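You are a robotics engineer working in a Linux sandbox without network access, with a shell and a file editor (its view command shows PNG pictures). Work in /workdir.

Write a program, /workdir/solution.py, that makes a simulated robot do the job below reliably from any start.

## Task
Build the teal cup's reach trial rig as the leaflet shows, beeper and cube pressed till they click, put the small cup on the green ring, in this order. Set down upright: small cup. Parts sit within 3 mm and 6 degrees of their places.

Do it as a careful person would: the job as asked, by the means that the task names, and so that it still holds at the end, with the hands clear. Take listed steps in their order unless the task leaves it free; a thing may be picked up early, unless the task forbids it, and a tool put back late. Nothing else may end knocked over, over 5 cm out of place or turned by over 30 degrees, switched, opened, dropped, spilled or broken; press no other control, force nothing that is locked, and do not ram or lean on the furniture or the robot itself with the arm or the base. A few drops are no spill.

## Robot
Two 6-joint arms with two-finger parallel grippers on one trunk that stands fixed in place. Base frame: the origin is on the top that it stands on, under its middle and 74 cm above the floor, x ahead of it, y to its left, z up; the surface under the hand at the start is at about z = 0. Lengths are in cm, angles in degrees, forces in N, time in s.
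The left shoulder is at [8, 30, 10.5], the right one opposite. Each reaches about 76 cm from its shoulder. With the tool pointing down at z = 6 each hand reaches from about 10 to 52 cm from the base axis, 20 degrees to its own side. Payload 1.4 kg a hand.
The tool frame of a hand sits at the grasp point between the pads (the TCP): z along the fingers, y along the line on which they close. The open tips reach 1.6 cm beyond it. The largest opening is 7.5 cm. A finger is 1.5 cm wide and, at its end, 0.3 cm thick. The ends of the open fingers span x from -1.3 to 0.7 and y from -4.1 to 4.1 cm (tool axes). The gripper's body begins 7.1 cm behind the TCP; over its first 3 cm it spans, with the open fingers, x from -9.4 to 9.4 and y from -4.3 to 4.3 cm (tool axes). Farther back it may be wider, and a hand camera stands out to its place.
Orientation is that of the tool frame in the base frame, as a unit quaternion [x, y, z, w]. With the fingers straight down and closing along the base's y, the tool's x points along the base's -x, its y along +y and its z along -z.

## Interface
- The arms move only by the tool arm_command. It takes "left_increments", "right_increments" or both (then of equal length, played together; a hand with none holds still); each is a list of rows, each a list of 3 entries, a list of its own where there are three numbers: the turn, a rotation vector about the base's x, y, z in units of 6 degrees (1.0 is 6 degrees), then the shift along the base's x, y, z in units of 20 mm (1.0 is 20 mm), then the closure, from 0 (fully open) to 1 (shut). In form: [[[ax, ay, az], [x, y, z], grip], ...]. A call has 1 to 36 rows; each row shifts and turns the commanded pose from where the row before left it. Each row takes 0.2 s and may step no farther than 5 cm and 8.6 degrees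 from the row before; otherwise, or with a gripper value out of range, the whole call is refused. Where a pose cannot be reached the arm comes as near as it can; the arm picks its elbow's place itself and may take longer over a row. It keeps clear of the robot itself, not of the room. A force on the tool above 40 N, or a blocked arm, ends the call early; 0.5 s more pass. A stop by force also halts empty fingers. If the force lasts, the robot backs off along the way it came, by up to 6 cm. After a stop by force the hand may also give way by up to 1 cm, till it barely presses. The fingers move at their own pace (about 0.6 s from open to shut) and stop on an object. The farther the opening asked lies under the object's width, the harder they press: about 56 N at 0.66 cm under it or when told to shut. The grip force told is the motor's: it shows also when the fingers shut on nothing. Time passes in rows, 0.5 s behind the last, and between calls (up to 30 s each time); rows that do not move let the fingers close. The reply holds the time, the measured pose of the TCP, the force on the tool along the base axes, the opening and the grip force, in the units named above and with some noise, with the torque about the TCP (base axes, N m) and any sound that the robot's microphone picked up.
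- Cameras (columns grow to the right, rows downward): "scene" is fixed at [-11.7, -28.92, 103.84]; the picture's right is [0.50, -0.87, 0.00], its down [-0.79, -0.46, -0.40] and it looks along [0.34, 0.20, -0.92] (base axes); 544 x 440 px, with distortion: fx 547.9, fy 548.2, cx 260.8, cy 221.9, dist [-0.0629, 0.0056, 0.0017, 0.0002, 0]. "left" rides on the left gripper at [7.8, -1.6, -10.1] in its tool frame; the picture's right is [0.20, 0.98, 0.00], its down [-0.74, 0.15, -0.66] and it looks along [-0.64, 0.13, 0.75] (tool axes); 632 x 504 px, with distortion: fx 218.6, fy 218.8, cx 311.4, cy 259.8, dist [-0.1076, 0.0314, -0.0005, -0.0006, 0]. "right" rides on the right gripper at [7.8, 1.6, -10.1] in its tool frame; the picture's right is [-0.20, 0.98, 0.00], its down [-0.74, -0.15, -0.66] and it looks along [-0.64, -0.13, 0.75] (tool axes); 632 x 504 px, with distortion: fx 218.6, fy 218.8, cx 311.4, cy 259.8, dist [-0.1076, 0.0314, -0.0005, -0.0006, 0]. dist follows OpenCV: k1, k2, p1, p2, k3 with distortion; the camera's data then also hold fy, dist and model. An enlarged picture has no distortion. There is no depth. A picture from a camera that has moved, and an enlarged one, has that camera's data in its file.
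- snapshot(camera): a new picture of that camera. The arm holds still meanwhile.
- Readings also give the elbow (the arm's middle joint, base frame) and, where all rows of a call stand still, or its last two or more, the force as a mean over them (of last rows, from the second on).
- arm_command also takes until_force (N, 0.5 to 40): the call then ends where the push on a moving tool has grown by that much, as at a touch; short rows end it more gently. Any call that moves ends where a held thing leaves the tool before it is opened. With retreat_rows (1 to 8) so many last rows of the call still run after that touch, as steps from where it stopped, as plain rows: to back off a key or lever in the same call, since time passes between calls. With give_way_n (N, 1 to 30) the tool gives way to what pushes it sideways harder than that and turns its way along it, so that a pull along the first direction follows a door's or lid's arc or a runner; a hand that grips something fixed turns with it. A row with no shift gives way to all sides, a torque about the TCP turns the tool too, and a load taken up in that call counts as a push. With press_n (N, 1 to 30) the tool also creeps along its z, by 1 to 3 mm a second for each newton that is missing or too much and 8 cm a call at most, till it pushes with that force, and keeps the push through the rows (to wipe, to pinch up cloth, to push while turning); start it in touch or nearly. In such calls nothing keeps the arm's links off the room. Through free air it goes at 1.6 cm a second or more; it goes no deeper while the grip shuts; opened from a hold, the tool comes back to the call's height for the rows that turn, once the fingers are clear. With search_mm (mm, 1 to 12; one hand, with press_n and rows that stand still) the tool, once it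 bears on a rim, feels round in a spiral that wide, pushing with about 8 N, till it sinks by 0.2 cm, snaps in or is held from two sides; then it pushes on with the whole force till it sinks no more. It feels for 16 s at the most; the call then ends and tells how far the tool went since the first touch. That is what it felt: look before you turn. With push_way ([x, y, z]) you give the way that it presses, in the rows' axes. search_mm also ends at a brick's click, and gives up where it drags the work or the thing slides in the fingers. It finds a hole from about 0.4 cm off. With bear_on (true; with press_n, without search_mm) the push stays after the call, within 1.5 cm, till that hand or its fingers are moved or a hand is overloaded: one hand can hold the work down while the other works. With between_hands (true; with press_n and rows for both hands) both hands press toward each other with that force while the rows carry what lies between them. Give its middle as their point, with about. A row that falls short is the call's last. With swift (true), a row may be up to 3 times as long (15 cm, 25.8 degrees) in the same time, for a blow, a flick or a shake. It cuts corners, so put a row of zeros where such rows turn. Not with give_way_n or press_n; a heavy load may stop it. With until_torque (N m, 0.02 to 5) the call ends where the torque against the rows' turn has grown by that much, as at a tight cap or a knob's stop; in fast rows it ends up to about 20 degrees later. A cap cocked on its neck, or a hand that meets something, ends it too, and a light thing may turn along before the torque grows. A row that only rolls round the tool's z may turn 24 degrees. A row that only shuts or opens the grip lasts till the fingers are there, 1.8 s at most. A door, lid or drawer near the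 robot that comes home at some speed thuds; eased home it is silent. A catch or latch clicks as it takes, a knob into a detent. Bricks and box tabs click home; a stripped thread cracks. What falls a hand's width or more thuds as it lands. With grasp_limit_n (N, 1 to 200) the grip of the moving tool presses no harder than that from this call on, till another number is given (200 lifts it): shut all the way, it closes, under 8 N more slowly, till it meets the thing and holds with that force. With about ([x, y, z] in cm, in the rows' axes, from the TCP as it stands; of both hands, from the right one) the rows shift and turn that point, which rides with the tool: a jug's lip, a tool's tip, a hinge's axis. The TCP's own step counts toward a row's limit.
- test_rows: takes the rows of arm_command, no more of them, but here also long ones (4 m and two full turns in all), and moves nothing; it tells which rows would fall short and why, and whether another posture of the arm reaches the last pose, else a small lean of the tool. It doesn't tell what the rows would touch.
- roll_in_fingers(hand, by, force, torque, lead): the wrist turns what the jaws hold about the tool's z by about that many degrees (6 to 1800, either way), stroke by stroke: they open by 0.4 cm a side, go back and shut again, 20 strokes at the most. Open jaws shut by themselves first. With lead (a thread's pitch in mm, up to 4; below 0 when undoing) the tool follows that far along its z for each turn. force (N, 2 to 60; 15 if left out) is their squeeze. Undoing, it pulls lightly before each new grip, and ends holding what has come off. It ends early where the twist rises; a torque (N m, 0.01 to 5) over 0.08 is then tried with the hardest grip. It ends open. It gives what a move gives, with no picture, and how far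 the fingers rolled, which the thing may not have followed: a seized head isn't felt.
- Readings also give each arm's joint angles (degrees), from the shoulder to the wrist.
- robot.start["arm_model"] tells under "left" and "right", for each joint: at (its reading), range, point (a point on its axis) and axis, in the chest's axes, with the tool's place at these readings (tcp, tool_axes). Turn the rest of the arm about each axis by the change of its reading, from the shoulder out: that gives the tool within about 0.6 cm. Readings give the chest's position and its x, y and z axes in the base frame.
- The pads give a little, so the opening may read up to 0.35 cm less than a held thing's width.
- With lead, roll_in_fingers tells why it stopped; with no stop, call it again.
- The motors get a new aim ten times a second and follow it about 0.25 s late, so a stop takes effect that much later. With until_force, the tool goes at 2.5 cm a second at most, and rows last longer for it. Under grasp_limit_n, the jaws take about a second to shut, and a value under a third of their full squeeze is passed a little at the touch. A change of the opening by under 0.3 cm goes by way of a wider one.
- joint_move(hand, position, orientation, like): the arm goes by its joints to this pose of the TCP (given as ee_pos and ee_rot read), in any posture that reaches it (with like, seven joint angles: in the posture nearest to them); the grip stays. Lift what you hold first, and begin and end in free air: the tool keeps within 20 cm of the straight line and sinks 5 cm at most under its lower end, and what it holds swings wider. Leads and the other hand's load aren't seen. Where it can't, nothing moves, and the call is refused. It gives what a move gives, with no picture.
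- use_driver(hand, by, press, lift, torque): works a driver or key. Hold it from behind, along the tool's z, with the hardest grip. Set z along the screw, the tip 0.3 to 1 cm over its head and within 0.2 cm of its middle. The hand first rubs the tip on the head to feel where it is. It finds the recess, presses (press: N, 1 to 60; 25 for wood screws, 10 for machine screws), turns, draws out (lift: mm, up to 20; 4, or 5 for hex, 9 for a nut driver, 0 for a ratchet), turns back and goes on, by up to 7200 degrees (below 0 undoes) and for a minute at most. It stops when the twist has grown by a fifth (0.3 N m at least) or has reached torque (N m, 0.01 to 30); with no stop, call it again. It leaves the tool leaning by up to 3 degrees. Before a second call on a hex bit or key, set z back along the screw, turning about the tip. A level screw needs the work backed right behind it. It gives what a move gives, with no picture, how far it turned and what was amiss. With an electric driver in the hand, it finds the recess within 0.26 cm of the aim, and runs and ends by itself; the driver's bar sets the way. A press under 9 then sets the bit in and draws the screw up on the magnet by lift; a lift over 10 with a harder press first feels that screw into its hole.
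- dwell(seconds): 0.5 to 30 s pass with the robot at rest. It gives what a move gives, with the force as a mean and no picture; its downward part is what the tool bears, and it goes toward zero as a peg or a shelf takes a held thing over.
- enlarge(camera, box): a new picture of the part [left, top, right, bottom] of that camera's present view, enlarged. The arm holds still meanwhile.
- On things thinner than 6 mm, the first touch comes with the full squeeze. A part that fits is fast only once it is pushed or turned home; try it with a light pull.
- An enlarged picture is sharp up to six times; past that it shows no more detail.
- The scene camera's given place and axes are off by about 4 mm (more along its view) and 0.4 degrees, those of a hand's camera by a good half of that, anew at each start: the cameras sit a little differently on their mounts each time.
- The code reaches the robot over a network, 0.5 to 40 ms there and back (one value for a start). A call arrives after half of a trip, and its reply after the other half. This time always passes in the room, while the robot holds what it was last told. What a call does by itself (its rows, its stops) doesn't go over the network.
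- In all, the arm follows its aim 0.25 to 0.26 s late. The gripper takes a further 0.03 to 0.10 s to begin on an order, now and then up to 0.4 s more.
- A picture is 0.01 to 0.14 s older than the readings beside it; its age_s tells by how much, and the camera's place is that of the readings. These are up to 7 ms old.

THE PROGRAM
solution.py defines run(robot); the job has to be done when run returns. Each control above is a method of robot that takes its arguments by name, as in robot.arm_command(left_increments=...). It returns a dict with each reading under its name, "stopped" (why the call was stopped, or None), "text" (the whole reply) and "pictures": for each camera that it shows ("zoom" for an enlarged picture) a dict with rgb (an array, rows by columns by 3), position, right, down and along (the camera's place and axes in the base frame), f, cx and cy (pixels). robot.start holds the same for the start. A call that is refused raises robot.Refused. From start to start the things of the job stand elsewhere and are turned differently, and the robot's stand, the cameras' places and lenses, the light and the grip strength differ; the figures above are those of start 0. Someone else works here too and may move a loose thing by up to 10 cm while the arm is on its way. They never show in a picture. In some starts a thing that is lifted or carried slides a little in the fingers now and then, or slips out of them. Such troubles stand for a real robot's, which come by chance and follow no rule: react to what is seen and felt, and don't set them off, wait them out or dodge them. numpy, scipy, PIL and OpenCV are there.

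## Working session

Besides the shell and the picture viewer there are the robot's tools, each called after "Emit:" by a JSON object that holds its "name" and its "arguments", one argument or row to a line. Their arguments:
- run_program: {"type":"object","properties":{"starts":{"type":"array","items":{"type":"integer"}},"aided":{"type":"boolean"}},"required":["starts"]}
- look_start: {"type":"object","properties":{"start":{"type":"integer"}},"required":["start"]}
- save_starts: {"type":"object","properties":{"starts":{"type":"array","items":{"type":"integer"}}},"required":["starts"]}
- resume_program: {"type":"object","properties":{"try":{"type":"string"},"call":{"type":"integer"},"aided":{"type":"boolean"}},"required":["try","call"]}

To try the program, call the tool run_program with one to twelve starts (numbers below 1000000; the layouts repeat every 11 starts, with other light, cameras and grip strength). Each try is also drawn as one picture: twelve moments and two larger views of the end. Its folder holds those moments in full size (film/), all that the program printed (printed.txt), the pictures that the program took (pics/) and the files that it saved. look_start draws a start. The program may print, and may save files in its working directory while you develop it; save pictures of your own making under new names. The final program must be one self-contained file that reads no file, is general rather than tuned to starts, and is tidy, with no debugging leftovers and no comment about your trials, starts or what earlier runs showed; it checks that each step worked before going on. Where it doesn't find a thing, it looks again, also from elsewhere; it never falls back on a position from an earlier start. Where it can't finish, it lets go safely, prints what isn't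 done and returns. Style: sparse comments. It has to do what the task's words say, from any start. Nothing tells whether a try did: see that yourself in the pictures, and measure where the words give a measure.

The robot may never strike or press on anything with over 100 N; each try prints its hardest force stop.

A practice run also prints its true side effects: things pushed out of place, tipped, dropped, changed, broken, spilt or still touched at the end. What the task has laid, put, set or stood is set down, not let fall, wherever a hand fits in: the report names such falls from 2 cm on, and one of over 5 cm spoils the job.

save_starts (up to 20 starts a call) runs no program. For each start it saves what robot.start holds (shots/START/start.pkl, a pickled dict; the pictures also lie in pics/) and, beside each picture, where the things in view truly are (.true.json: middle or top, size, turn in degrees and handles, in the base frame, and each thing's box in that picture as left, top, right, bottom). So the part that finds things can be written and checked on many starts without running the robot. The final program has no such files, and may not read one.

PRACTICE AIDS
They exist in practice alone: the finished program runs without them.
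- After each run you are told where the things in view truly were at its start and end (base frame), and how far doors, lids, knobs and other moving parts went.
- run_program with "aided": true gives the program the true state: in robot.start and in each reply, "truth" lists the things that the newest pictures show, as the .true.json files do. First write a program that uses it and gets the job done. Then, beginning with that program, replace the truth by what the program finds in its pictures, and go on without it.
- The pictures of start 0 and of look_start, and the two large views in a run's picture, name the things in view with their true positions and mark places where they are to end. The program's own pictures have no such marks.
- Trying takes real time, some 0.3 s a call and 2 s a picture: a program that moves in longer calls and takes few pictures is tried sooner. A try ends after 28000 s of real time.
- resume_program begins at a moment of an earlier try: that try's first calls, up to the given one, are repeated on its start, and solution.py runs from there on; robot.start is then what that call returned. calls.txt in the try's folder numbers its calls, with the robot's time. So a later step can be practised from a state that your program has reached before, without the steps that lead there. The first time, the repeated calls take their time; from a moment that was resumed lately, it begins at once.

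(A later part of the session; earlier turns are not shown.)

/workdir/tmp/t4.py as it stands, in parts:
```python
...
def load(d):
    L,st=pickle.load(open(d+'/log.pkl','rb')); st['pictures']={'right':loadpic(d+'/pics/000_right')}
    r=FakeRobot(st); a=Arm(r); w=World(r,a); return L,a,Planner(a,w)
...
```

Emit:
{"name": "run_program", "arguments": {
  "starts": [173,174,175,176,177,178,179,180],
  "aided": true
}}

```text
start 173: the program ran to its end; ended at 445 s after 223 calls; force stops 0; side effects: none; picture: runs/035_start173/film.png
truly, at the start (base frame, cm): trial base middle [23.4, -36.0, 1.8], turned -92.0 degrees; slotted post middle [22.3, 5.3, 6.3], turned -102.0 degrees; slotted post middle [21.0, -1.1, 6.3], turned -102.0 degrees; orange screen middle [27.0, -4.4, 4.6], turned -102.0 degrees; top rail middle [14.0, -0.7, 2.3], turned -102.0 degrees; marker cube middle [19.9, -6.5, 2.6], turned -102.0 degrees; blue beeper middle [18.6, -12.8, 2.0], turned -102.0 degrees; small cup middle [23.9, -56.7, 4.1], turned -82.0 degrees; green ring top [20.8, -39.9, 1.4], turned -92.0 degrees; foam windscreen middle [42.0, -21.7, 3.7], turned -26.0 degrees; microphone middle [47.5, -24.4, 2.8], turned -26.0 degrees; microphone mute button middle [50.6, -26.0, 4.3], slid to -0.0 (shut 0.0, open 0.2); blue wooden block middle [28.0, 30.0, 2.0], turned -93.0 degrees; yellow wooden block middle [33.0, 19.0, 2.0], turned -76.0 degrees; cereal bowl middle [52.0, 37.0, 3.4], turned -90.0 degrees; red wooden block middle [23.0, 22.0, 2.0], turned -110.0 degrees
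truly, at the end (base frame, cm): trial base middle [23.4, -36.0, 1.8], turned -92.0 degrees; slotted post middle [29.1, -28.1, 6.9], turned -92.0 degrees; slotted post middle [28.7, -44.1, 6.9], turned -92.0 degrees; orange screen middle [28.9, -36.1, 7.4], turned 88.0 degrees; top rail middle [28.9, -36.2, 12.9], turned 88.0 degrees; marker cube middle [19.9, -6.5, 2.6], turned -102.0 degrees; blue beeper middle [21.6, -29.9, 2.7], turned -135.0 degrees; small cup middle [23.9, -56.7, 4.1], turned -82.0 degrees; green ring top [20.8, -39.9, 1.4], turned -92.0 degrees; yellow corn tub middle [23.0, 52.0, 2.8], turned -60.0 degrees; green wooden block middle [22.0, 40.0, 2.0], turned -59.0 degrees; grey tray middle [47.0, 63.0, 1.8], turned 0.0 degrees; blue wooden block middle [28.0, 30.0, 2.0], turned -93.0 degrees; foam windscreen middle [42.0, -21.7, 3.7], turned -26.0 degrees; cereal bowl middle [52.0, 37.0, 3.4], turned -90.0 degrees; red tomato tub middle [42.3, -52.6, 4.1], turned -32.0 degrees
truly, parts that move: microphone mute button slides from 0 (shut) to 2 (open) mm: -0 at the start, -0 to -0 on the way, -0 at the end
OK    !! 27 arm_command None ['heard: pop']
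   !! LAY 1.6 [16.9 -5.4  0.8] [0. 0. 1.]
   !! EXAM 139 rail [17.1 -5.3  2.3] 0 False true ([16.8, -5.3, 2.3], -101.0, 0)
   !! RIGHT 0 > 0 at [ 23. -20.   0.] tilt 0
   !! EXAM 158 rail [ 23.1 -20.1   1.5] 0 False true ([23.0, -20.1, 1.5], 169.0, 0)
   !! EXAM 171 rail [ 22.9 -20.2   1.5] 0 False true ([22.8, -20.2, 1.5], 169.0, 0)
   !! MOVED 172 top rail [ 22.8 -20.2   1.5] -> [ 20.3 -18.6   1.5] 169.0 0
   !! ENDS 173 rail 10 True 2.7
   !! RIGHT -4 > -4 at [ 23. -20.   0.] tilt 0
   !! EXAM 194 rail [ 23.  -20.2   1.5] 0 False true ([22.9, -20.0, 1.5], 169.0, 0)

start 174: the program ran to its end; ended at 1614 s after 857 calls; force stops 0; side effects: none; picture: runs/035_start174/film.png
truly, at the start (base frame, cm): trial base middle [24.5, -39.9, 1.8], turned -84.0 degrees; slotted post middle [17.6, -1.1, 6.3], turned -91.0 degrees; slotted post middle [17.6, -7.6, 6.3], turned -91.0 degrees; orange screen middle [24.0, -9.6, 4.6], turned -91.0 degrees; top rail middle [10.6, -8.5, 2.3], turned -91.0 degrees; marker cube middle [17.5, -13.1, 2.6], turned -91.0 degrees; blue beeper middle [17.4, -19.6, 2.0], turned -91.0 degrees; small cup middle [26.8, -61.4, 4.1], turned -115.0 degrees; green ring top [22.4, -44.1, 1.4], turned -84.0 degrees; foam windscreen middle [42.0, -31.7, 3.7], turned -26.0 degrees; microphone middle [47.5, -34.4, 2.8], turned -26.0 degrees; microphone mute button middle [50.6, -36.0, 4.3], slid to -0.0 (shut 0.0, open 0.2); cereal bowl middle [52.0, 27.0, 3.4], turned -90.0 degrees; blue wooden block middle [28.0, 20.0, 2.0], turned -93.0 degrees; green wooden block middle [22.0, 30.0, 2.0], turned -59.0 degrees; yellow corn tub middle [23.0, 42.0, 2.8], turned -60.0 degrees
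truly, at the end (base frame, cm): trial base middle [24.5, -39.9, 1.8], turned -84.0 degrees; slotted post middle [29.1, -31.4, 6.9], turned -84.0 degrees; slotted post middle [30.8, -47.3, 6.9], turned -84.0 degrees; orange screen middle [29.9, -39.3, 7.4], turned 96.0 degrees; top rail middle [28.8, -17.6, 1.5], turned 84.0 degrees; marker cube middle [17.5, -13.1, 2.6], turned -91.0 degrees; blue beeper middle [21.9, -34.1, 2.6], turned -144.0 degrees; small cup middle [26.8, -61.4, 4.1], turned -115.0 degrees; green ring top [22.4, -44.1, 1.4], turned -84.0 degrees; cereal bowl middle [52.0, 27.0, 3.4], turned -90.0 degrees; blue wooden block middle [28.0, 20.0, 2.0], turned -93.0 degrees; green wooden block middle [22.0, 30.0, 2.0], turned -59.0 degrees; yellow corn tub middle [23.0, 42.0, 2.8], turned -60.0 degrees; yellow wooden block middle [33.0, 9.0, 2.0], turned -76.0 degrees; red wooden block middle [23.0, 12.0, 2.0], turned -110.0 degrees; grey tray middle [47.0, 53.0, 1.8], turned 0.0 degrees
truly, parts that move: microphone mute button slides from 0 (shut) to 2 (open) mm: -0 at the start, -0 to -0 on the way, -0 at the end
OK    !! LAY 5.4 [ 14.6 -12.7   0.8] [0. 0. 1.]
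   !! EXAM 140 rail [ 14.4 -12.6   2.3] 0 False true ([14.0, -13.0, 2.3], -91.0, 0)
   !! RIGHT 8 > 8 at [ 30. -17.   0.] tilt 0
   !! EXAM 159 rail [ 30.  -17.1   1.5] 0 False true ([29.6, -17.4, 1.5], 89.0, 0)
   !! RIGHT 16 > 16 at [ 30. -17.   0.] tilt 0
   !! EXAM 180 rail [ 30.  -17.2   1.5] 0 False true ([29.6, -17.4, 1.5], 89.0, 0)
   !! RIGHT 16 > 16 at [ 30. -17.   0.] tilt 0
   !! EXAM 198 rail [ 30.1 -17.1   1.5] 0 False true ([29.6, -17.4, 1.5], 90.0, 0)
   !! RIGHT 16 > 16 at [ 30. -17.   0.] tilt 0
   !! EXAM 216 rail [ 29.9 -17.2   1.5] 0 False true ([29.4, -17.5, 1.5], 89.0, 0)
   !! RIGHT 12 > 12 at [ 30. -17.   0.] tilt 0
   !! EXAM 233 rail [ 30.  -17.2   1.5] 0 False true ([29.5, -17.4, 1.5], 89.0, 0)
   !! RIGHT 16 > 16 at [ 30. -17.   0.] tilt 0
   !! EXAM 251 rail [ 29.9 -17.1   1.5] 0 False true ([29.5, -17.4, 1.5], 89.0, 0)
   !! RIGHT 12 > 12 at [ 30. -17.   0.] tilt 0
   !! EXAM 268 rail [ 29.9 -17.2   1.5] 0 False true ([29.4, -17.4, 1.5], 89.0, 0)
   !! RIGHT 12 > 12 at [ 30. -17.   0.] tilt 0
Setback: the rail could not be picked up.
   !! EXAM 287 rail [ 30.  -17.1   1.5] 0 False true ([29.5, -17.4, 1.5], 89.0, 0)
   !! RIGHT 16 > 16 at [ 30. -17.   0.] tilt 0
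   !! EXAM 305 rail [ 29.8 -17.3   1.5] 0 False true ([29.3, -17.5, 1.5], 89.0, 0)
   !! RIGHT 12 > 12 at [ 30. -17.   0.] tilt 0
   !! EXAM 325 rail [ 30.  -17.2   1.5] 0 False true ([29.5, -17.5, 1.5], 89.0, 0)
   !! RIGHT 16 > 16 at [ 30. -1

start 175: the program ran to its end; ended at 380 s after 201 calls; force stops 0; side effects: none; picture: runs/035_start175/film.png
truly, at the start (base frame, cm): trial base middle [23.5, -16.5, 1.8], turned -90.0 degrees; slotted post middle [26.5, 19.6, 6.3], turned -86.0 degrees; slotted post middle [27.1, 13.1, 6.3], turned -86.0 degrees; orange screen middle [33.7, 11.6, 4.6], turned -86.0 degrees; top rail middle [20.2, 11.6, 2.3], turned -86.0 degrees; marker cube middle [27.5, 7.6, 2.6], turned -86.0 degrees; blue beeper middle [28.0, 1.2, 2.0], turned -86.0 degrees; small cup middle [20.2, -44.0, 4.1], turned -144.0 degrees; green ring top [21.0, -20.5, 1.4], turned -90.0 degrees; yellow wooden block middle [33.0, 29.0, 2.0], turned -76.0 degrees; red tomato tub middle [38.0, -38.6, 4.1], turned -19.0 degrees; trial rig leaflet middle [53.4, 16.8, 13.3], turned -90.0 degrees; blue wooden block middle [28.0, 40.0, 2.0], turned -93.0 degrees; microphone mute button middle [50.6, -16.0, 4.3], slid to -0.0 (shut 0.0, open 0.2); microphone middle [47.5, -14.4, 2.8], turned -26.0 degrees; red wooden block middle [23.0, 32.0, 2.0], turned -110.0 degrees
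truly, at the end (base frame, cm): trial base middle [23.5, -16.5, 1.8], turned -90.0 degrees; slotted post middle [29.0, -8.5, 6.9], turned -180.0 degrees; orange screen middle [28.9, -16.6, 7.4], turned -90.0 degrees; top rail middle [29.0, -16.6, 12.9], turned -90.0 degrees; marker cube middle [27.4, 7.6, 2.6], turned -85.0 degrees; blue beeper middle [21.5, -10.5, 2.6], turned -89.0 degrees; small cup middle [20.2, -44.0, 4.1], turned -144.0 degrees; green ring top [21.0, -20.5, 1.4], turned -90.0 degrees; blue wooden block middle [28.0, 40.0, 2.0], turned -93.0 degrees; green wooden block middle [22.0, 50.0, 2.0], turned -59.0 degrees; foam windscreen middle [42.0, -11.7, 3.7], turned -26.0 degrees; yellow corn tub middle [23.0, 62.0, 2.8], turned -60.0 degrees; cereal bowl middle [52.0, 47.0, 3.4], turned -90.0 degrees; yellow wooden block middle [33.0, 29.0, 2.0], turned -76.0 degrees; red wooden block middle [23.0, 32.0, 2.0], turned -110.0 degrees; microphone middle [47.5, -14.4, 2.8], turned -26.0 degrees
truly, parts that move: microphone mute button slides from 0 (shut) to 2 (open) mm: -0 at the start, -0 to -0 on the way, -0 at the end
OK    !! SLID post 1 [-0.34 -0.08  0.26  0.5  -1.81 -0.18]
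   !! LAY 1.1 [11.5  5.3  1.3] [ 0.8 -0.4  0.5]
   !! find rail
   !! EXAM 150 rail [12.3  4.7  1.6] 91 True true ([9.7, 4.3, 1.5], -114.0, 90)
   !! RIGHT -23 > 54 at [24.  9.  1.] tilt 14
   !! EXAM 170 rail [23.8  8.6  2.3] 0 False true ([20.8, 9.0, 2.3], -85.0, 0)

start 176: the program ran to its end; ended at 359 s after 197 calls; force stops 0; side effects: none; picture: runs/035_start176/film.png
truly, at the start (base frame, cm): trial base middle [25.5, -19.3, 1.8], turned -93.0 degrees; slotted post middle [24.1, 17.8, 6.3], turned -102.0 degrees; slotted post middle [22.8, 11.4, 6.3], turned -102.0 degrees; orange screen middle [28.8, 8.1, 4.6], turned -102.0 degrees; top rail middle [15.8, 11.8, 2.3], turned -102.0 degrees; marker cube middle [21.7, 6.0, 2.6], turned -102.0 degrees; blue beeper middle [20.4, -0.3, 2.0], turned -102.0 degrees; small cup middle [27.1, -42.5, 4.1], turned -129.0 degrees; green ring top [22.8, -23.1, 1.4], turned -93.0 degrees; yellow wooden block middle [33.0, 29.0, 2.0], turned -76.0 degrees; red tomato tub middle [45.9, -42.2, 4.1], turned -41.0 degrees; trial rig leaflet middle [53.0, 16.5, 13.3], turned -90.0 degrees; blue wooden block middle [28.0, 40.0, 2.0], turned -93.0 degrees; microphone mute button middle [50.6, -16.0, 4.3], slid to -0.0 (shut 0.0, open 0.2); microphone middle [47.5, -14.4, 2.8], turned -26.0 degrees; red wooden block middle [23.0, 32.0, 2.0], turned -110.0 degrees
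truly, at the end (base frame, cm): trial base middle [25.5, -19.3, 1.8], turned -93.0 degrees; slotted post middle [31.4, -11.5, 6.9], turned -93.0 degrees; slotted post middle [30.6, -27.5, 6.9], turned -93.0 degrees; orange screen middle [30.9, -19.6, 7.4], turned -93.0 degrees; top rail middle [31.0, -19.5, 12.9], turned 87.0 degrees; marker cube middle [21.7, 6.0, 2.6], turned -102.0 degrees; blue beeper middle [23.8, -13.2, 2.6], turned -123.0 degrees; small cup middle [27.1, -42.5, 4.1], turned -129.0 degrees; green ring top [22.8, -23.1, 1.4], turned -93.0 degrees; blue wooden block middle [28.0, 40.0, 2.0], turned -93.0 degrees; green wooden block middle [22.0, 50.0, 2.0], turned -59.0 degrees; foam windscreen middle [42.0, -11.7, 3.7], turned -26.0 degrees; cereal bowl middle [52.0, 47.0, 3.4], turned -90.0 degrees; microphone middle [47.5, -14.4, 2.8], turned -26.0 degrees; yellow wooden block middle [33.0, 29.0, 2.0], turned -76.0 degrees; red wooden block middle [23.0, 32.0, 2.0], turned -110.0 degrees
truly, parts that move: microphone mute button slides from 0 (shut) to 2 (open) mm: -0 at the start, -0 to -0 on the way, -0 at the end
OK    !! LAY 1.2 [17.6  8.9  0.8] [0. 0. 1.]
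   !! EXAM 149 rail [17.6  8.9  2.3] 0 False true ([18.5, 8.4, 2.3], -101.0, 0)
   !! RIGHT 0 > 0 at [15.  9.  1.] tilt 0
   !! EXAM 169 rail [14.9  9.3  2.3] 0 False true ([15.9, 8.9, 2.3], -101.0, 0)

start 177: the program ran to its end; ended at 445 s after 215 calls; force stops 0; side effects: none; picture: runs/035_start177/film.png
truly, at the start (base frame, cm): trial base middle [23.2, -21.1, 1.8], turned -74.0 degrees; slotted post middle [29.8, 17.3, 6.3], turned -86.0 degrees; slotted post middle [30.2, 10.8, 6.3], turned -86.0 degrees; orange screen middle [36.9, 9.3, 4.6], turned -86.0 degrees; top rail middle [23.3, 9.3, 2.3], turned -86.0 degrees; marker cube middle [30.6, 5.3, 2.6], turned -86.0 degrees; blue beeper middle [31.1, -1.2, 2.0], turned -86.0 degrees; small cup middle [20.4, -47.5, 4.1], turned -128.0 degrees; green ring top [21.9, -25.7, 1.4], turned -74.0 degrees; yellow wooden block middle [33.0, 29.0, 2.0], turned -76.0 degrees; red tomato tub middle [43.0, -43.1, 4.1], turned -16.0 degrees; blue wooden block middle [28.0, 40.0, 2.0], turned -93.0 degrees; trial rig leaflet middle [53.0, 16.5, 13.3], turned -90.0 degrees; microphone mute button middle [50.6, -16.0, 4.3], slid to -0.0 (shut 0.0, open 0.2); microphone middle [47.5, -14.4, 2.8], turned -26.0 degrees; red wooden block middle [23.0, 32.0, 2.0], turned -110.0 degrees
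truly, at the end (base frame, cm): trial base middle [23.2, -21.1, 1.8], turned -74.0 degrees; slotted post middle [26.3, -11.9, 6.9], turned -164.0 degrees; slotted post middle [30.6, -27.4, 6.9], turned -74.0 degrees; orange screen middle [28.4, -19.8, 7.4], turned -74.0 degrees; top rail middle [28.4, -19.7, 12.9], turned -74.0 degrees; marker cube middle [30.6, 5.3, 2.6], turned -86.0 degrees; blue beeper middle [19.7, -15.9, 2.6], turned -87.0 degrees; small cup middle [20.4, -47.5, 4.1], turned -128.0 degrees; green ring top [21.9, -25.7, 1.4], turned -74.0 degrees; blue wooden block middle [28.0, 40.0, 2.0], turned -93.0 degrees; green wooden block middle [22.0, 50.0, 2.0], turned -59.0 degrees; foam windscreen middle [42.0, -11.7, 3.7], turned -26.0 degrees; cereal bowl middle [52.0, 47.0, 3.4], turned -90.0 degrees; yellow wooden block middle [33.0, 29.0, 2.0], turned -76.0 degrees; red wooden block middle [23.0, 32.0, 2.0], turned -110.0 degrees; microphone middle [47.5, -14.4, 2.8], turned -26.0 degrees
truly, parts that move: microphone mute button slides from 0 (shut) to 2 (open) mm: -0 at the start, -0 to -0 on the way, -0 at the end
OK    !! LAY 1.1 [12.8 -0.3  1.3] [ 0.8 -0.5  0.5]
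   !! find rail
   !! EXAM 164 rail [13.8 -1.   1.5] 90 True true ([13.5, -1.0, 1.5], -122.0, 90)
   !! RIGHT -26 > 50 at [14.  5.  0.] tilt 14
   !! MOVED 165 top rail [13.5 -1.   1.5] -> [ 6.3 -5.9  1.5] -122.0 90
   !! find rail
   !! EXAM 169 rail [ 6.6 -5.8  1.4] 90 True true ([6.3, -5.9, 1.5], -122.0, 90)
   !! RIGHT -26 > 50 at [14.  5.  0.] tilt 14
   !! EXAM 188 rail [13.9  5.4  1.5] 0 False true ([13.6, 5.4, 1.5], 64.0, 0)

start 178: the program ran to its end; ended at 429 s after 219 calls; force stops 0; side effects: none; picture: runs/035_start178/film.png
truly, at the start (base frame, cm): trial base middle [23.6, -18.4, 1.8], turned -75.0 degrees; slotted post middle [29.6, 17.6, 6.3], turned -95.0 degrees; slotted post middle [29.0, 11.2, 6.3], turned -95.0 degrees; orange screen middle [35.3, 8.6, 4.6], turned -95.0 degrees; top rail middle [22.0, 10.7, 2.3], turned -95.0 degrees; marker cube middle [28.6, 5.7, 2.6], turned -95.0 degrees; blue beeper middle [28.0, -0.8, 2.0], turned -95.0 degrees; small cup middle [27.7, -41.5, 4.1], turned -96.0 degrees; green ring top [22.2, -22.9, 1.4], turned -75.0 degrees; yellow wooden block middle [33.0, 29.0, 2.0], turned -76.0 degrees; blue wooden block middle [28.0, 40.0, 2.0], turned -93.0 degrees; trial rig leaflet middle [53.0, 16.5, 13.3], turned -90.0 degrees; microphone mute button middle [50.6, -16.0, 4.3], slid to -0.0 (shut 0.0, open 0.2); red wooden block middle [23.0, 32.0, 2.0], turned -110.0 degrees; microphone middle [47.5, -14.4, 2.8], turned -26.0 degrees; foam windscreen middle [42.0, -11.7, 3.7], turned -26.0 degrees
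truly, at the end (base frame, cm): trial base middle [23.6, -18.4, 1.8], turned -75.0 degrees; slotted post middle [26.8, -9.2, 6.9], turned -165.0 degrees; slotted post middle [30.9, -24.7, 6.9], turned -75.0 degrees; orange screen middle [28.8, -17.1, 7.4], turned -75.0 degrees; top rail middle [28.8, -17.0, 12.9], turned 105.0 degrees; marker cube middle [28.6, 5.7, 2.6], turned -95.0 degrees; blue beeper middle [20.1, -13.1, 2.6], turned -88.0 degrees; small cup middle [27.7, -41.5, 4.1], turned -96.0 degrees; green ring top [22.2, -22.9, 1.4], turned -75.0 degrees; blue wooden block middle [28.0, 40.0, 2.0], turned -93.0 degrees; green wooden block middle [22.0, 50.0, 2.0], turned -59.0 degrees; foam windscreen middle [42.0, -11.7, 3.7], turned -26.0 degrees; cereal bowl middle [52.0, 47.0, 3.4], turned -90.0 degrees; yellow wooden block middle [33.0, 29.0, 2.0], turned -76.0 degrees; red wooden block middle [23.0, 32.0, 2.0], turned -110.0 degrees; microphone middle [47.5, -14.4, 2.8], turned -26.0 degrees
truly, parts that move: microphone mute button slides from 0 (shut) to 2 (open) mm: -0 at the start, -0 to -0 on the way, -0 at the end
OK    !! LAY 1.1 [12.5 11.1  1.3] [ 0.7 -0.5  0.5]
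   !! find rail
   !! EXAM 151 rail [13.4 10.4  1.7] 92 True true ([10.3, 10.1, 1.5], -123.0, 90)
   !! RIGHT -24 > 54 at [26.  9.  1.] tilt 14
   !! EXAM 170 rail [25.8  8.9  2.3] 0 False true ([22.7, 9.5, 2.3], -94.0, 0)
   !! 180 arm_command stopped in row 9 (right hand): the held thing left the tool; the commanded pose is now the measureSetback: the arm was held up (stopped in row 9 (right hand): the held thing left the tool; the commanded pose is now the   !! find rail
   !! EXAM 187 rail [24.7  6.4  2.3] 0 False true ([21.7, 6.9, 2.3], -89.0, 0)

start 179: the program ran to its end; ended at 481 s after 223 calls; force stops 0; side effects: none; picture: runs/035_start179/film.png
truly, at the start (base frame, cm): trial base middle [22.6, -44.6, 1.8], turned -107.0 degrees; slotted post middle [21.5, -2.6, 6.3], turned -90.0 degrees; slotted post middle [21.5, -9.1, 6.3], turned -90.0 degrees; orange screen middle [27.9, -11.1, 4.6], turned -90.0 degrees; top rail middle [14.4, -10.1, 2.3], turned -90.0 degrees; marker cube middle [21.4, -14.6, 2.6], turned -90.0 degrees; blue beeper middle [21.4, -21.1, 2.0], turned -90.0 degrees; small cup middle [25.6, -67.4, 4.1], turned -95.0 degrees; green ring top [19.0, -47.7, 1.4], turned -107.0 degrees; foam windscreen middle [42.0, -31.7, 3.7], turned -26.0 degrees; microphone middle [47.5, -34.4, 2.8], turned -26.0 degrees; microphone mute button middle [50.6, -36.0, 4.3], slid to -0.0 (shut 0.0, open 0.2); cereal bowl middle [52.0, 27.0, 3.4], turned -90.0 degrees; blue wooden block middle [28.0, 20.0, 2.0], turned -93.0 degrees; green wooden block middle [22.0, 30.0, 2.0], turned -59.0 degrees; yellow corn tub middle [23.0, 42.0, 2.8], turned -60.0 degrees
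truly, at the end (base frame, cm): trial base middle [22.6, -44.6, 1.8], turned -107.0 degrees; slotted post middle [30.2, -38.6, 6.9], turned -107.0 degrees; orange screen middle [27.8, -46.2, 7.4], turned 73.0 degrees; top rail middle [27.8, -46.2, 12.9], turned 73.0 degrees; marker cube middle [21.4, -14.6, 2.6], turned -90.0 degrees; blue beeper middle [22.5, -38.3, 2.6], turned -151.0 degrees; small cup middle [25.6, -67.4, 4.1], turned -95.0 degrees; green ring top [19.0, -47.7, 1.4], turned -107.0 degrees; yellow corn tub middle [23.0, 42.0, 2.8], turned -60.0 degrees; grey tray middle [47.0, 53.0, 1.8], turned 0.0 degrees; red tomato tub middle [41.3, -59.5, 4.1], turned 25.0 degrees; foam windscreen middle [42.0, -31.7, 3.7], turned -26.0 degrees; green wooden block middle [22.0, 30.0, 2.0], turned -59.0 degrees; microphone middle [47.5, -34.5, 2.8], turned -26.0 degrees; cereal bowl middle [52.0, 27.0, 3.4], turned -90.0 degrees; blue wooden block middle [28.0, 20.0, 2.0], turned -93.0 degrees
truly, parts that move: microphone mute button slides from 0 (shut) to 2 (open) mm: -0 at the start, -0 to -0 on the way, -0 at the end
OK    !! LAY 7.7 [ 17.1 -14.7   0.8] [0. 0. 1.]
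   !! EXAM 152 rail [ 17.1 -14.6   2.3] 0 False true ([18.0, -14.9, 2.3], -90.0, 0)
   !! RIGHT 20 > 20 at [ 29. -26.   0.] tilt 0
   !! ENDS 172 rail 10 False 0.0
   !! EXAM 173 rail [ 28.2 -26.2   2.8] 172 True true ([29.2, -27.1, 1.5], -180.0, 0)
   !! RIGHT -26 > 48 at [ 19. -67.   2.] tilt 104
   !! ENDS 175 rail 10 False 0.0
   !! ENDS 178 rail 10 False 0.0
   !! EXAM 179 rail [ 28.9 -26.2   1.5] 0 False true ([29.2, -27.1, 1.5], -180.0, 0)

start 180: the program ran to its end; ended at 392 s after 206 calls; force stops 0; side effects: none; picture: runs/035_start180/film.png
truly, at the start (base frame, cm): trial base middle [24.1, -19.8, 1.8], turned -93.0 degrees; slotted post middle [27.6, 19.6, 6.3], turned -97.0 degrees; slotted post middle [26.8, 13.2, 6.3], turned -97.0 degrees; orange screen middle [33.0, 10.4, 4.6], turned -97.0 degrees; top rail middle [19.7, 13.1, 2.3], turned -97.0 degrees; marker cube middle [26.1, 7.7, 2.6], turned -97.0 degrees; blue beeper middle [25.3, 1.3, 2.0], turned -97.0 degrees; small cup middle [28.2, -44.7, 4.1], turned -133.0 degrees; green ring top [21.4, -23.6, 1.4], turned -93.0 degrees; yellow wooden block middle [33.0, 29.0, 2.0], turned -76.0 degrees; blue wooden block middle [28.0, 40.0, 2.0], turned -93.0 degrees; trial rig leaflet middle [53.0, 16.5, 13.3], turned -90.0 degrees; red tomato tub middle [45.2, -44.9, 4.1], turned -36.0 degrees; microphone mute button middle [50.6, -16.0, 4.3], slid to -0.0 (shut 0.0, open 0.2); red wooden block middle [23.0, 32.0, 2.0], turned -110.0 degrees; microphone middle [47.5, -14.4, 2.8], turned -26.0 degrees
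truly, at the end (base frame, cm): trial base middle [24.1, -19.8, 1.8], turned -93.0 degrees; slotted post middle [30.1, -12.1, 6.9], turned 177.0 degrees; slotted post middle [29.2, -28.1, 6.9], turned -93.0 degrees; orange screen middle [29.6, -20.2, 7.4], turned -93.0 degrees; top rail middle [29.7, -20.1, 12.9], turned 87.0 degrees; marker cube middle [26.1, 7.7, 2.6], turned -97.0 degrees; blue beeper middle [22.5, -13.7, 2.6], turned -108.0 degrees; small cup middle [28.2, -44.7, 4.1], turned -133.0 degrees; green ring top [21.4, -23.6, 1.4], turned -93.0 degrees; blue wooden block middle [28.0, 40.0, 2.0], turned -93.0 degrees; green wooden block middle [22.0, 50.0, 2.0], turned -59.0 degrees; foam windscreen middle [42.0, -11.7, 3.7], turned -26.0 degrees; yellow corn tub middle [23.0, 62.0, 2.8], turned -60.0 degrees; cereal bowl middle [52.0, 47.0, 3.4], turned -90.0 degrees; microphone middle [47.5, -14.4, 2.8], turned -26.0 degrees; yellow wooden block middle [33.0, 29.0, 2.0], turned -76.0 degrees
truly, parts that move: microphone mute button slides from 0 (shut) to 2 (open) mm: -0 at the start, -0 to -0 on the way, -0 at the end
OK    !! LAY 1.2 [12.2 -1.7  1.3] [0.9 0.  0.5]
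   !! find rail
   !! EXAM 156 rail [13.  -1.7  1.4] 90 True true ([12.3, -1.7, 1.5], -87.0, 90)
   !! RIGHT -26 > 50 at [21. 10.  1.] tilt 14
   !! 168 arm_command stopped in row 13 (right hand): the held thing left the tool; the commanded pose is now the measurSetback: the arm was held up (stopped in row 13 (right hand): the held thing left the tool; the commanded pose is now th   !! find rail
   !! EXAM 175 rail [19.2  0.7  2.3] 0 False true ([18.4, 0.8, 2.6], -97.0, 2)
```

```bash
cd /workdir && sed -n '/== place beeper/,/== pick post/p' runs/035_start173/debug.txt | sed 's/ dcam.*//' | cut -c1-215; grep -c "heard: pop" runs/*/debug.txt | grep -v ':0'; grep -ho "heard: [a-z ,]*" runs/*/debug.txt | sort | uniq -c; python3 - <<'E'
import pickle,numpy as np
L,S=pickle.load(open('/workdir/runs/035_start173/log.pkl','rb')); n=0
for e in L:
    if e[0] in('state','world'): continue
    n+=1
    if 18<n<36:
        b=[t for t in e[2].get('truth') or [] if t['name']=='blue beeper']; print(n,e[0],e[2].get('heard'),b[0] if b else '')
E
```

```text
== place beeper call 15 t=34.8 cpu=23
    [16] travel at [ 21.66 -30.12   7.04] lead [-0.43 -0.48  0.68 -0.52 -0.15 -0.69] F [ 0.   1.3 -0.3] w 3.85 rel [0.04 0.12 3.18] tilt [-0.35  0.4 ] yaw 0.0
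  fit10 [17] v1 beeper:0.74/63
     grip [-0.18 -0.06  2.42] d [ 0.02 -0.03 -0.04  0.03 -0.16  0.01] rel [0.03 0.1  3.26] tilt [-0.43  0.32] yaw 0.1
  fit11 [17] v1 base:0.80/255 beeper:0.75/63
     grip [-0.17 -0.07  2.41] d [ 0.   -0.01 -0.01  0.01 -0.03  0.  ] rel [ 0.02 -0.04  3.28] tilt [-0.63  0.04] yaw 0.2
  fit12 [18] v2 base:0.70/445 beeper:0.60/233
     grip [-0.27 -0.08  2.5 ] d [-0.09 -0.01  0.08  0.05  0.16  0.  ] rel [0.01 0.02 3.14] tilt [-0.86  0.11] yaw 0.3
    [19] straight at [ 21.46 -30.16   4.81] lead [ 0.02  0.15  0.44 -0.45 -0.37  0.05] F [0.3 1.1 1.1] w 3.85 rel [ 0.02 -0.07  0.91] tilt [ 0.09 -0.25] yaw -0.3
  fit13 [20] v1 beeper:0.69/61
     grip [-0.21 -0.09  2.48] d [ 0.05 -0.01 -0.02  0.01 -0.16  0.  ] rel [ 0.06 -0.09  0.94] tilt [ 0.03 -0.32] yaw -0.4
  fit14 [20] v1 base:0.76/276 beeper:0.69/61
     grip [-0.21 -0.09  2.47] d [ 0.   -0.   -0.01  0.   -0.03  0.  ] rel [ 0.02 -0.07  1.02] tilt [-0.01 -0.37] yaw -0.3
  fit15 [21] v2 base:0.66/419 beeper:0.56/231
     grip [-0.25 -0.08  2.49] d [-0.04  0.01  0.02  0.02  0.49 -0.  ] rel [ 0.02 -0.06  0.97] tilt [ 0.15 -0.1 ] yaw -0.2
    [22] nudge at [ 21.51 -30.15   4.72] lead [ 0.32  0.19 -0.15 -0.    0.04 -0.35] F [-0.7 -0.2  0.3] w 3.85 rel [-0.01 -0.05  0.83] tilt [ 0.53 -0.22] yaw 2.5
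    [23] nudge at [ 21.52 -30.16   4.73] lead [ 0.07 -0.57 -0.01 -0.09 -0.14 -0.55] F [ 1.   0.  -0.3] w 3.85 rel [-0.   -0.04  0.84] tilt [ 0.43 -0.24] yaw 2.8
    [24] nudge at [ 21.49 -30.13   4.05] lead [ 0.05 -0.01  0.69 -0.83 -0.05 -0.29] F [1.4 0.7 3.1] w 3.85 rel [-0.04 -0.05  0.15] tilt [-0.18 -0.43] yaw 2.8
    [25] push at [ 21.48 -30.07   4.03] lead [-0.    0.28  0.74 -1.05 -0.74 -0.31] F [ 1.  -0.2  4.2] w 3.85 rel [-0.1  -0.05  0.14] tilt [-0.18 -0.52] yaw 2.8
   !! 26 arm_command None ['heard: snap']
    [26] push at [ 21.48 -30.05   4.  ] lead [ 0.02  1.05  1.27 -1.87 -1.49 -0.24] F [ 0.4  0.4 10.2] w 3.85 rel [-0.12 -0.04  0.11] tilt [-0.46 -0.59] yaw 2.8
   !! 27 arm_command None ['heard: pop']
    [27] push at [ 21.47 -30.09   4.03] lead [ 0.11 -0.07  0.22 -0.39 -0.38 -0.23] F [-0.2  0.2  2.3] w 3.85 rel [-0.08 -0.05  0.14] tilt [-0.45 -0.48] yaw 2.8
   inserted True
    [28] jaws at [ 21.46 -30.09   4.03] lead [ 0.1  -0.06  0.2  -0.41 -0.38 -0.13] F [0.2 0.  0.7] w 5.36 
    [29] straight at [ 21.36 -30.1    7.42] lead [-0.03 -0.19 -0.64  0.19 -0.23 -0.16] F [-0.2  0.1 -0.9] w 5.36 
  fit16 [30] v1 base:0.82/271 beeper:0.83/60
   placed beeper [-0.01  0.01  0.01] [0.03 0.04] err [-0.42 -0.38  0.88 -0.21 -1.26 -0.51  0.07 -0.04  0.63  0.64]
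== pick post 2 call 30 t=63.7 cpu=34
runs/025_start0/debug.txt:1
runs/035_start173/debug.txt:1
      2 heard: pop
    211 heard: snap
      2 heard: thud
      1 heard: thud, thud
19 arm_command None {'name': 'blue beeper', 'centre': [21.6, -29.9, 3.5], 'size': [4.0, 4.0, 2.4], 'yaw': -137.0, 'tilt': 1, 'foot_top_z': [2.3, 4.7]}
20 snapshot None {'name': 'blue beeper', 'centre': [21.6, -29.9, 3.5], 'size': [4.0, 4.0, 2.4], 'yaw': -137.0, 'tilt': 1, 'foot_top_z': [2.3, 4.7]}
21 enlarge None {'name': 'blue beeper', 'centre': [21.6, -29.9, 3.5], 'size': [4.0, 4.0, 2.4], 'yaw': -137.0, 'tilt': 1, 'foot_top_z': [2.2, 4.7]}
22 arm_command None {'name': 'blue beeper', 'centre': [21.6, -30.0, 3.3], 'size': [4.0, 4.0, 2.4], 'yaw': -135.0, 'tilt': 1, 'foot_top_z': [2.1, 4.6]}
23 arm_command None {'name': 'blue beeper', 'centre': [21.6, -30.0, 3.3], 'size': [4.0, 4.0, 2.4], 'yaw': -135.0, 'tilt': 1, 'foot_top_z': [2.1, 4.6]}
24 arm_command None {'name': 'blue beeper', 'centre': [21.6, -29.9, 2.7], 'size': [4.0, 4.0, 2.4], 'yaw': -135.0, 'tilt': 0, 'foot_top_z': [1.5, 3.9]}
25 arm_command None {'name': 'blue beeper', 'centre': [21.6, -29.9, 2.7], 'size': [4.0, 4.0, 2.4], 'yaw': -135.0, 'tilt': 0, 'foot_top_z': [1.4, 3.9]}
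26 arm_command snap {'name': 'blue beeper', 'centre': [21.6, -29.9, 2.7], 'size': [4.0, 4.0, 2.4], 'yaw': -135.0, 'tilt': 0, 'foot_top_z': [1.4, 3.9]}
27 arm_command pop {'name': 'blue beeper', 'centre': [21.6, -29.9, 2.7], 'size': [4.0, 4.0, 2.4], 'yaw': -135.0, 'tilt': 0, 'foot_top_z': [1.4, 3.9]}
28 arm_command None {'name': 'blue beeper', 'centre': [21.6, -29.9, 2.7], 'size': [4.0, 4.0, 2.4], 'yaw': -135.0, 'tilt': 0, 'foot_top_z': [1.5, 3.9]}
29 arm_command None {'name': 'blue beeper', 'centre': [21.6, -29.9, 2.7], 'size': [4.0, 4.0, 2.4], 'yaw': -135.0, 'tilt': 0, 'foot_top_z': [1.5, 3.9]}
30 snapshot None {'name': 'blue beeper', 'centre': [21.6, -29.9, 2.7], 'size': [4.0, 4.0, 2.4], 'yaw': -135.0, 'tilt': 0, 'foot_top_z': [1.5, 3.9]}
31 arm_command None {'name': 'blue beeper', 'centre': [21.6, -29.9, 2.7], 'size': [4.0, 4.0, 2.4], 'yaw': -135.0, 'tilt': 0, 'foot_top_z': [1.5, 3.9]}
32 snapshot None {'name': 'blue beeper', 'centre': [21.6, -29.9, 2.7], 'size': [4.0, 4.0, 2.4], 'yaw': -135.0, 'tilt': 0, 'foot_top_z': [1.5, 3.9]}
33 enlarge None {'name': 'blue beeper', 'centre': [21.6, -29.9, 2.7], 'size': [4.0, 4.0, 2.4], 'yaw': -135.0, 'tilt': 0, 'foot_top_z': [1.5, 3.9]}
34 arm_command None {'name': 'blue beeper', 'centre': [21.6, -29.9, 2.7], 'size': [4.0, 4.0, 2.4], 'yaw': -135.0, 'tilt': 0, 'foot_top_z': [1.5, 3.9]}
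35 arm_command None {'name': 'blue beeper', 'centre': [21.6, -29.9, 2.7], 'size': [4.0, 4.0, 2.4], 'yaw': -135.0, 'tilt': 0, 'foot_top_z': [1.5, 3.9]}
```

```bash
cd /workdir; ls; wc -l src/*.py; cat build.sh; cat src/d_arm.py
```

```text
__pycache__
build.sh
debug.py
dev.py
dims.json
dims.py
exp_head.py
fallen.py
inject.py
kin.py
mont.py
pics
rect.py
runs
sec.sh
shots
solution.py
src
start0
stat.py
sub.py
t1.py
t10.py
t11.py
t12.py
t13.py
t14.py
t15.py
t16.py
t17.py
t18.py
t19.py
t2.py
t20.py
t21.py
t22.py
t23.py
t24.py
t25.py
t26.py
t27.py
t28.py
t29.py
t3.py
t30.py
t31.py
t32.py
t33.py
t34.py
t35.py
t36.py
t37.py
t38.py
t39.py
t4.py
t40.py
t41.py
t42.py
t43.py
t44.py
t45.py
t46.py
t47.py
t48.py
t49.py
t5.py
t50.py
t51.py
t52.py
t53.py
t54.py
t55.py
t6.py
t7.py
t8.py
t9.py
tmp
   95 src/a_geom.py
  246 src/b_shapes.py
  359 src/c_vision.py
  201 src/d_arm.py
  262 src/e_world.py
  153 src/f_plan.py
  553 src/g_job.py
 1869 total
#!/bin/bash
# ./build.sh [debug [STOP_AFTER [DROPS-dict [TILTS-dict]]]]
cd /workdir; cat src/[a-z]_*.py > solution.py
if [ "$1" = debug ]; then printf '\nVERBOSE = True\nSTOP_AFTER = "%s"\n' "$2" >> solution.py; cat debug.py >> solution.py; fi
if [ -n "$3" ]; then printf '\nDROPS = dict(%s)\nTILTS = dict(%s)\n' "$3" "$4" >> solution.py; cat inject.py >> solution.py; fi
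python3 -m py_compile solution.py && wc -l solution.py


# ---------------------------------------------------------------- the arm

JOINTS = [0, 1, 3, 4, 5, 6]
TRAIL = np.array([0.16, 0.15, 0.45, 0.34, 0.33, 0.31])      # degrees by which friction lets a joint trail its command
SHOULDER_TRAIL = np.array([0, 0.06, 0, 0, 0, 0])            # and more for each N m on the shoulder
DROOP = np.array([0, 0, -0.3, 0.15, 0, 0])                  # degrees to be added to a command in any case
STIFFNESS = np.array([80, 80, 80, 10, 10, 10]) * DEG        # N m per degree
LOADS = np.triu(np.tile([1.3, 1.0, 0.5, 1.0], (4, 1))) * 0.0981

# What the readings don't show: joint offsets, sag per N m, the foot's place, and a remainder that changes with posture.
OFFSET, SAG, FOOT, REST = slice(0, 6), slice(6, 10), slice(10, 16), slice(16, 22)
ERROR_MEAN = np.r_[np.zeros(6), 0.05, -0.1, 0.6, 0.65, np.zeros(12)]
ERROR_SIGMA = np.r_[np.full(6, 2.0), 0.15, 0.2, 0.4, 0.5, spread(0.5, 0.7), spread(0.15, 0.35)]


def reading_pose(reply, hand="right"):
    T = frame(reply[hand + "_ee_pos"])
    T[:3, :3] = Rotation.from_quat(reply[hand + "_ee_rot"]).as_matrix()
    return T


def increments(poses, closure):
    steps = twist_between(poses[:-1], poses[1:])
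    return [[(step[3:] / DEG / 6).tolist(), (step[:3] / 2).tolist(), float(closure)] for step in steps]


class Kinematics:
    """Joint angles are in degrees, as read; all methods also take stacks of them."""

    def __init__(self, start):
        model, chest = start["arm_model"]["right"], np.array(start["chest position"])
        self.home = np.array(model["at"])[JOINTS]
        self.low, self.high = (np.array(model["range"])[JOINTS] + [1.2, -1.2]).T
        self.points, self.axes = np.array(model["point"])[JOINTS] + chest, np.array(model["axis"])[JOINTS]
        self.axes /= norm(self.axes)[:, None]
        self.tool = frame(np.array(model["tcp"]) + chest)
        self.tool[:3, :3] = Rotation.from_matrix(np.transpose(model["tool_axes"])).as_matrix()
        self.error = ERROR_MEAN.copy()

    def chain(self, q):
        """The joints' places and axes, and the tool's pose, as the robot reckons them."""
        links = np.zeros(q.shape + (4, 4)) + np.eye(4)
        links[..., :3, :3] = turn(self.axes * (q - self.home)[..., None] * DEG)
        links[..., :3, 3] = self.points - apply(links, self.points)
        for j in range(1, 6):
            links[..., j, :, :] = links[..., j - 1, :, :] @ links[..., j, :, :]
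        return apply(links, self.points), (links[..., :3, :3] @ self.axes[..., None])[..., 0], links[..., 5, :, :] @ self.tool

    def torque(self, q):
        """What the arm's weight puts on its four middle joints."""
        points, axes, T = self.chain(q)
        masses = np.concatenate([(points[..., 1:4, :] + points[..., 2:5, :]) / 2, apply(T, [-4, 0, -12])[..., None, :]], -2)
        levers = masses[..., None, :, :] - points[..., 1:5, None, :]
        return ((np.cross(UP, levers) * axes[..., 1:5, None, :]).sum(-1) * LOADS).sum(-1)

    def true_chain(self, q, error=None):
        """The joints' places and axes, and the tool's pose, where they really are."""
        error = self.error if error is None else error
        bent = q + error[..., OFFSET]
        bent[..., 1:5] += error[..., SAG] * self.torque(q)
        points, axes, T = self.chain(bent)
        foot = nudged(frame(self.points[0]), error[..., FOOT]) @ frame(-self.points[0])
        return apply(foot[..., None, :, :], points), axes @ np.swapaxes(foot[..., :3, :3], -1, -2), nudged(foot @ T, error[..., REST])

    def pose(self, q, error=None):
        return self.true_chain(q, error)[2]

    @staticmethod
    def jacobian(points, axes, at):
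        return np.swapaxes(np.concatenate([np.cross(axes, at[..., None, :] - points), axes], -1), -1, -2) * DEG

    def solve(self, targets, tip=(0, 0, 0), start=None):
        """Joint angles for tool poses, and how far they miss. Out of reach, the tool leans to keep its point tip in place."""
        shift = frame(tip)
        targets = targets @ shift
        if start is None:
            way = targets[..., :2, 3] - self.points[0, :2]
            bearing = np.arctan2(way[..., 1], way[..., 0]) / DEG
            yaw = np.arctan2(-targets[..., 0, 1], targets[..., 1, 1]) / DEG
            start = np.stack(np.broadcast_arrays(bearing, 20.0, 90.0, 70.0, 90.0, wrap(bearing - yaw)), -1)
        q = np.clip(start + np.zeros(targets.shape[:-2] + (6,)), self.low, self.high)
        weight = np.array([1, 1, 1, 2.5, 2.5, 6])
        for _ in range(25):
            points, axes, T = self.true_chain(q)
            miss = twist_between(T @ shift, targets)
            J = self.jacobian(points, axes, apply(T, tip)) * weight[:, None]
            push = ((miss * weight)[..., None] * J).sum(-2)
            free = ~((q >= self.high) & (push > 0) | (q <= self.low) & (push < 0))
            J = J * free[..., None, :]
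            step = np.linalg.solve(np.swapaxes(J, -1, -2) @ J + 1e-5 * np.eye(6), (push * free)[..., None])[..., 0]
            if np.abs(step).max() < 0.005:
                break
            q = np.clip(q + step / np.maximum(1, np.abs(step).max(-1, keepdims=True) / 20), self.low, self.high)
        return q, norm(miss[..., :3]) + 10 * norm(miss[..., 3:])


class Arm(Kinematics):
    """Moves the right arm, allowing for the friction in its soft joints."""

    SUBSETS = (np.arange(1, 64)[:, None] >> np.arange(6)) & 1

    def __init__(self, robot):
        super().__init__(robot.start)
        self.robot, self.closure, self.clicked, self.snags = robot, 0.0, False, []
        self.read(robot.start)
        self.aim, self.bias = self.q.copy(), DROOP

    def read(self, reply):
        """Joint angles from all the rounded readings together."""
        q = np.array(reply["right_joint angles"])[JOINTS]
        points, axes, T = self.chain(q)
        noise = spread(0.012, 0.06)
        J = self.jacobian(points, axes, T[:3, 3]) / noise[:, None]
        self.q = q + np.linalg.solve(J.T @ J + np.eye(6) / 0.035 ** 2, J.T @ (twist_between(T, reading_pose(reply)) / noise))
        self.opening = reply["right_grip_width"]
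        self.stopped = reply.get("stopped") or ("out of reach" if "out of reach" in reply.get("text", "") else None)
        self.clicked |= any(word in str(reply.get("heard")) for word in ("snap", "click"))

    @property
    def now(self):
        return self.pose(self.q)

    def command(self, aims, stride=3.0, rests=1, **options):
        """Leads the commanded joint angles through aims."""
        rows = [self.aim]
        for aim in aims:
            between = self.chain(np.linspace(rows[-1], aim, 9))[2]
            steps = twist_between(between[:-1], between[1:])
            count = np.ceil(8 * max(norm(steps[:, :3]).max() / stride, norm(steps[:, 3:]).max() / DEG / min(7.5, 2.5 * stride), 1e-6))
            rows.extend(np.linspace(rows[-1], aim, int(count) + 1)[1:])
        rows = np.array(rows + rows[-1:] * rests)
        for first in range(0, len(rows) - 1, 36):
            part = rows[first:first + 37]
            self.read(self.robot.arm_command(right_increments=increments(self.chain(part)[2], self.closure), **options))
            self.aim = part[-1]
            if self.stopped:
                self.aim = self.q + self.bias
                return

    def follow(self, path, stride=3.0, free=True, rests=1, learning=0.6):
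        """Moves through joint angles, with each command far enough ahead to overcome friction."""
        path = np.clip(path, self.low, self.high)
        steps = np.diff(np.vstack([self.q, path]), axis=0)
        leads = np.sign(steps) * (np.abs(steps) > 0.02) * (TRAIL + SHOULDER_TRAIL * np.abs(self.torque(path)[:, :1]))
        self.command(path + self.bias + leads, stride, rests)
        if not free:
            return
        self.bias = self.bias + learning * np.clip(path[-1] - self.q, -1, 1) * (leads[-1] != 0)
        if self.stopped or np.abs(self.bias).max() > 2 or norm(twist_between(self.now, self.pose(path[-1]))[:3]) > 1.5:
            self.snag()

    def snag(self):
        self.snags.append(self.q)
        self.bias = DROOP
        raise Trouble(f"the arm was held up ({self.stopped or 'it fell short'})")

    def back_off(self, height):
        """Rises into free air, where the readings tell anew what the motors are aiming at."""
        self.straight(raised(self.now, height), stride=1.0, free=False)
        self.aim = self.q + self.bias

    def straight(self, target, tip=(0, 0, 0), stride=1.5, free=True):
        """Moves the tool's point tip along a straight line."""
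        start = self.now @ frame(tip)
        twist = twist_between(start, target @ frame(tip))
        count = int(np.ceil(max(norm(twist[:3]) / stride, norm(twist[3:]) / DEG / 4, 1e-6)))
        shares = np.r_[0.05 / max(norm(twist[:3]), 0.5), np.arange(1, count + 1) / count]
        poses = nudged(start, shares[:, None] * twist) @ inverse(frame(tip))
        self.follow(self.solve(poses, tip, self.q)[0], 1.2 * stride, free)

    def nudge(self, target, tip, tolerance, free=True):
        """One step toward a nearby pose by the fewest joints that will do, since each joint that slips adds scatter."""
        points, axes, T = self.true_chain(self.q)
        miss = twist_between(T @ frame(tip), target @ frame(tip)) / tolerance
        J = self.jacobian(points, axes, apply(T, tip)) / tolerance[:, None] * self.SUBSETS[:, None]
        steps = np.linalg.solve(np.swapaxes(J, 1, 2) @ J + 0.05 * np.eye(6), (miss @ J)[..., None])[..., 0]
        steps = np.clip(self.q + steps, self.low, self.high) * self.SUBSETS - self.q * self.SUBSETS
        cost = norm(miss - (J @ steps[..., None])[..., 0]) ** 2 + 0.07 ** 2 * (J ** 2).sum((1, 2))
        self.follow([self.q + steps[cost.argmin()]], 0.5, free, rests=3, learning=0.35)

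    def settle(self, target, tip, tolerance, tries=7):
        """Works the tool to within tolerance of a nearby pose, or of the nearest that it can reach."""
        target = self.pose(self.solve(target, tip, self.q)[0])
        for attempt in range(tries + 1):
            miss = norm(twist_between(self.now @ frame(tip), target @ frame(tip)) / tolerance)
            if miss < 1 + 0.1 * attempt or attempt == tries or self.clicked:
                return
            self.nudge(target, tip, tolerance)

    def push(self, force, tip, seconds=0.4):
        """Bears on what the tool's point tip touches with that force, and with none in other directions."""
        points, axes, T = self.true_chain(self.q)
        torque = np.asarray(force) @ self.jacobian(points, axes, apply(T, tip))[:3] / DEG / 100
        aim = np.clip(self.q + self.bias + torque / STIFFNESS, self.low - 1, self.high + 1)
        self.command([aim], 1.0, int(seconds / 0.2))

    def jaws(self, opening, **options):
        self.closure = np.clip(1 - opening / 7.5, 0, 1)
        self.command([], rests=2, **options)
```

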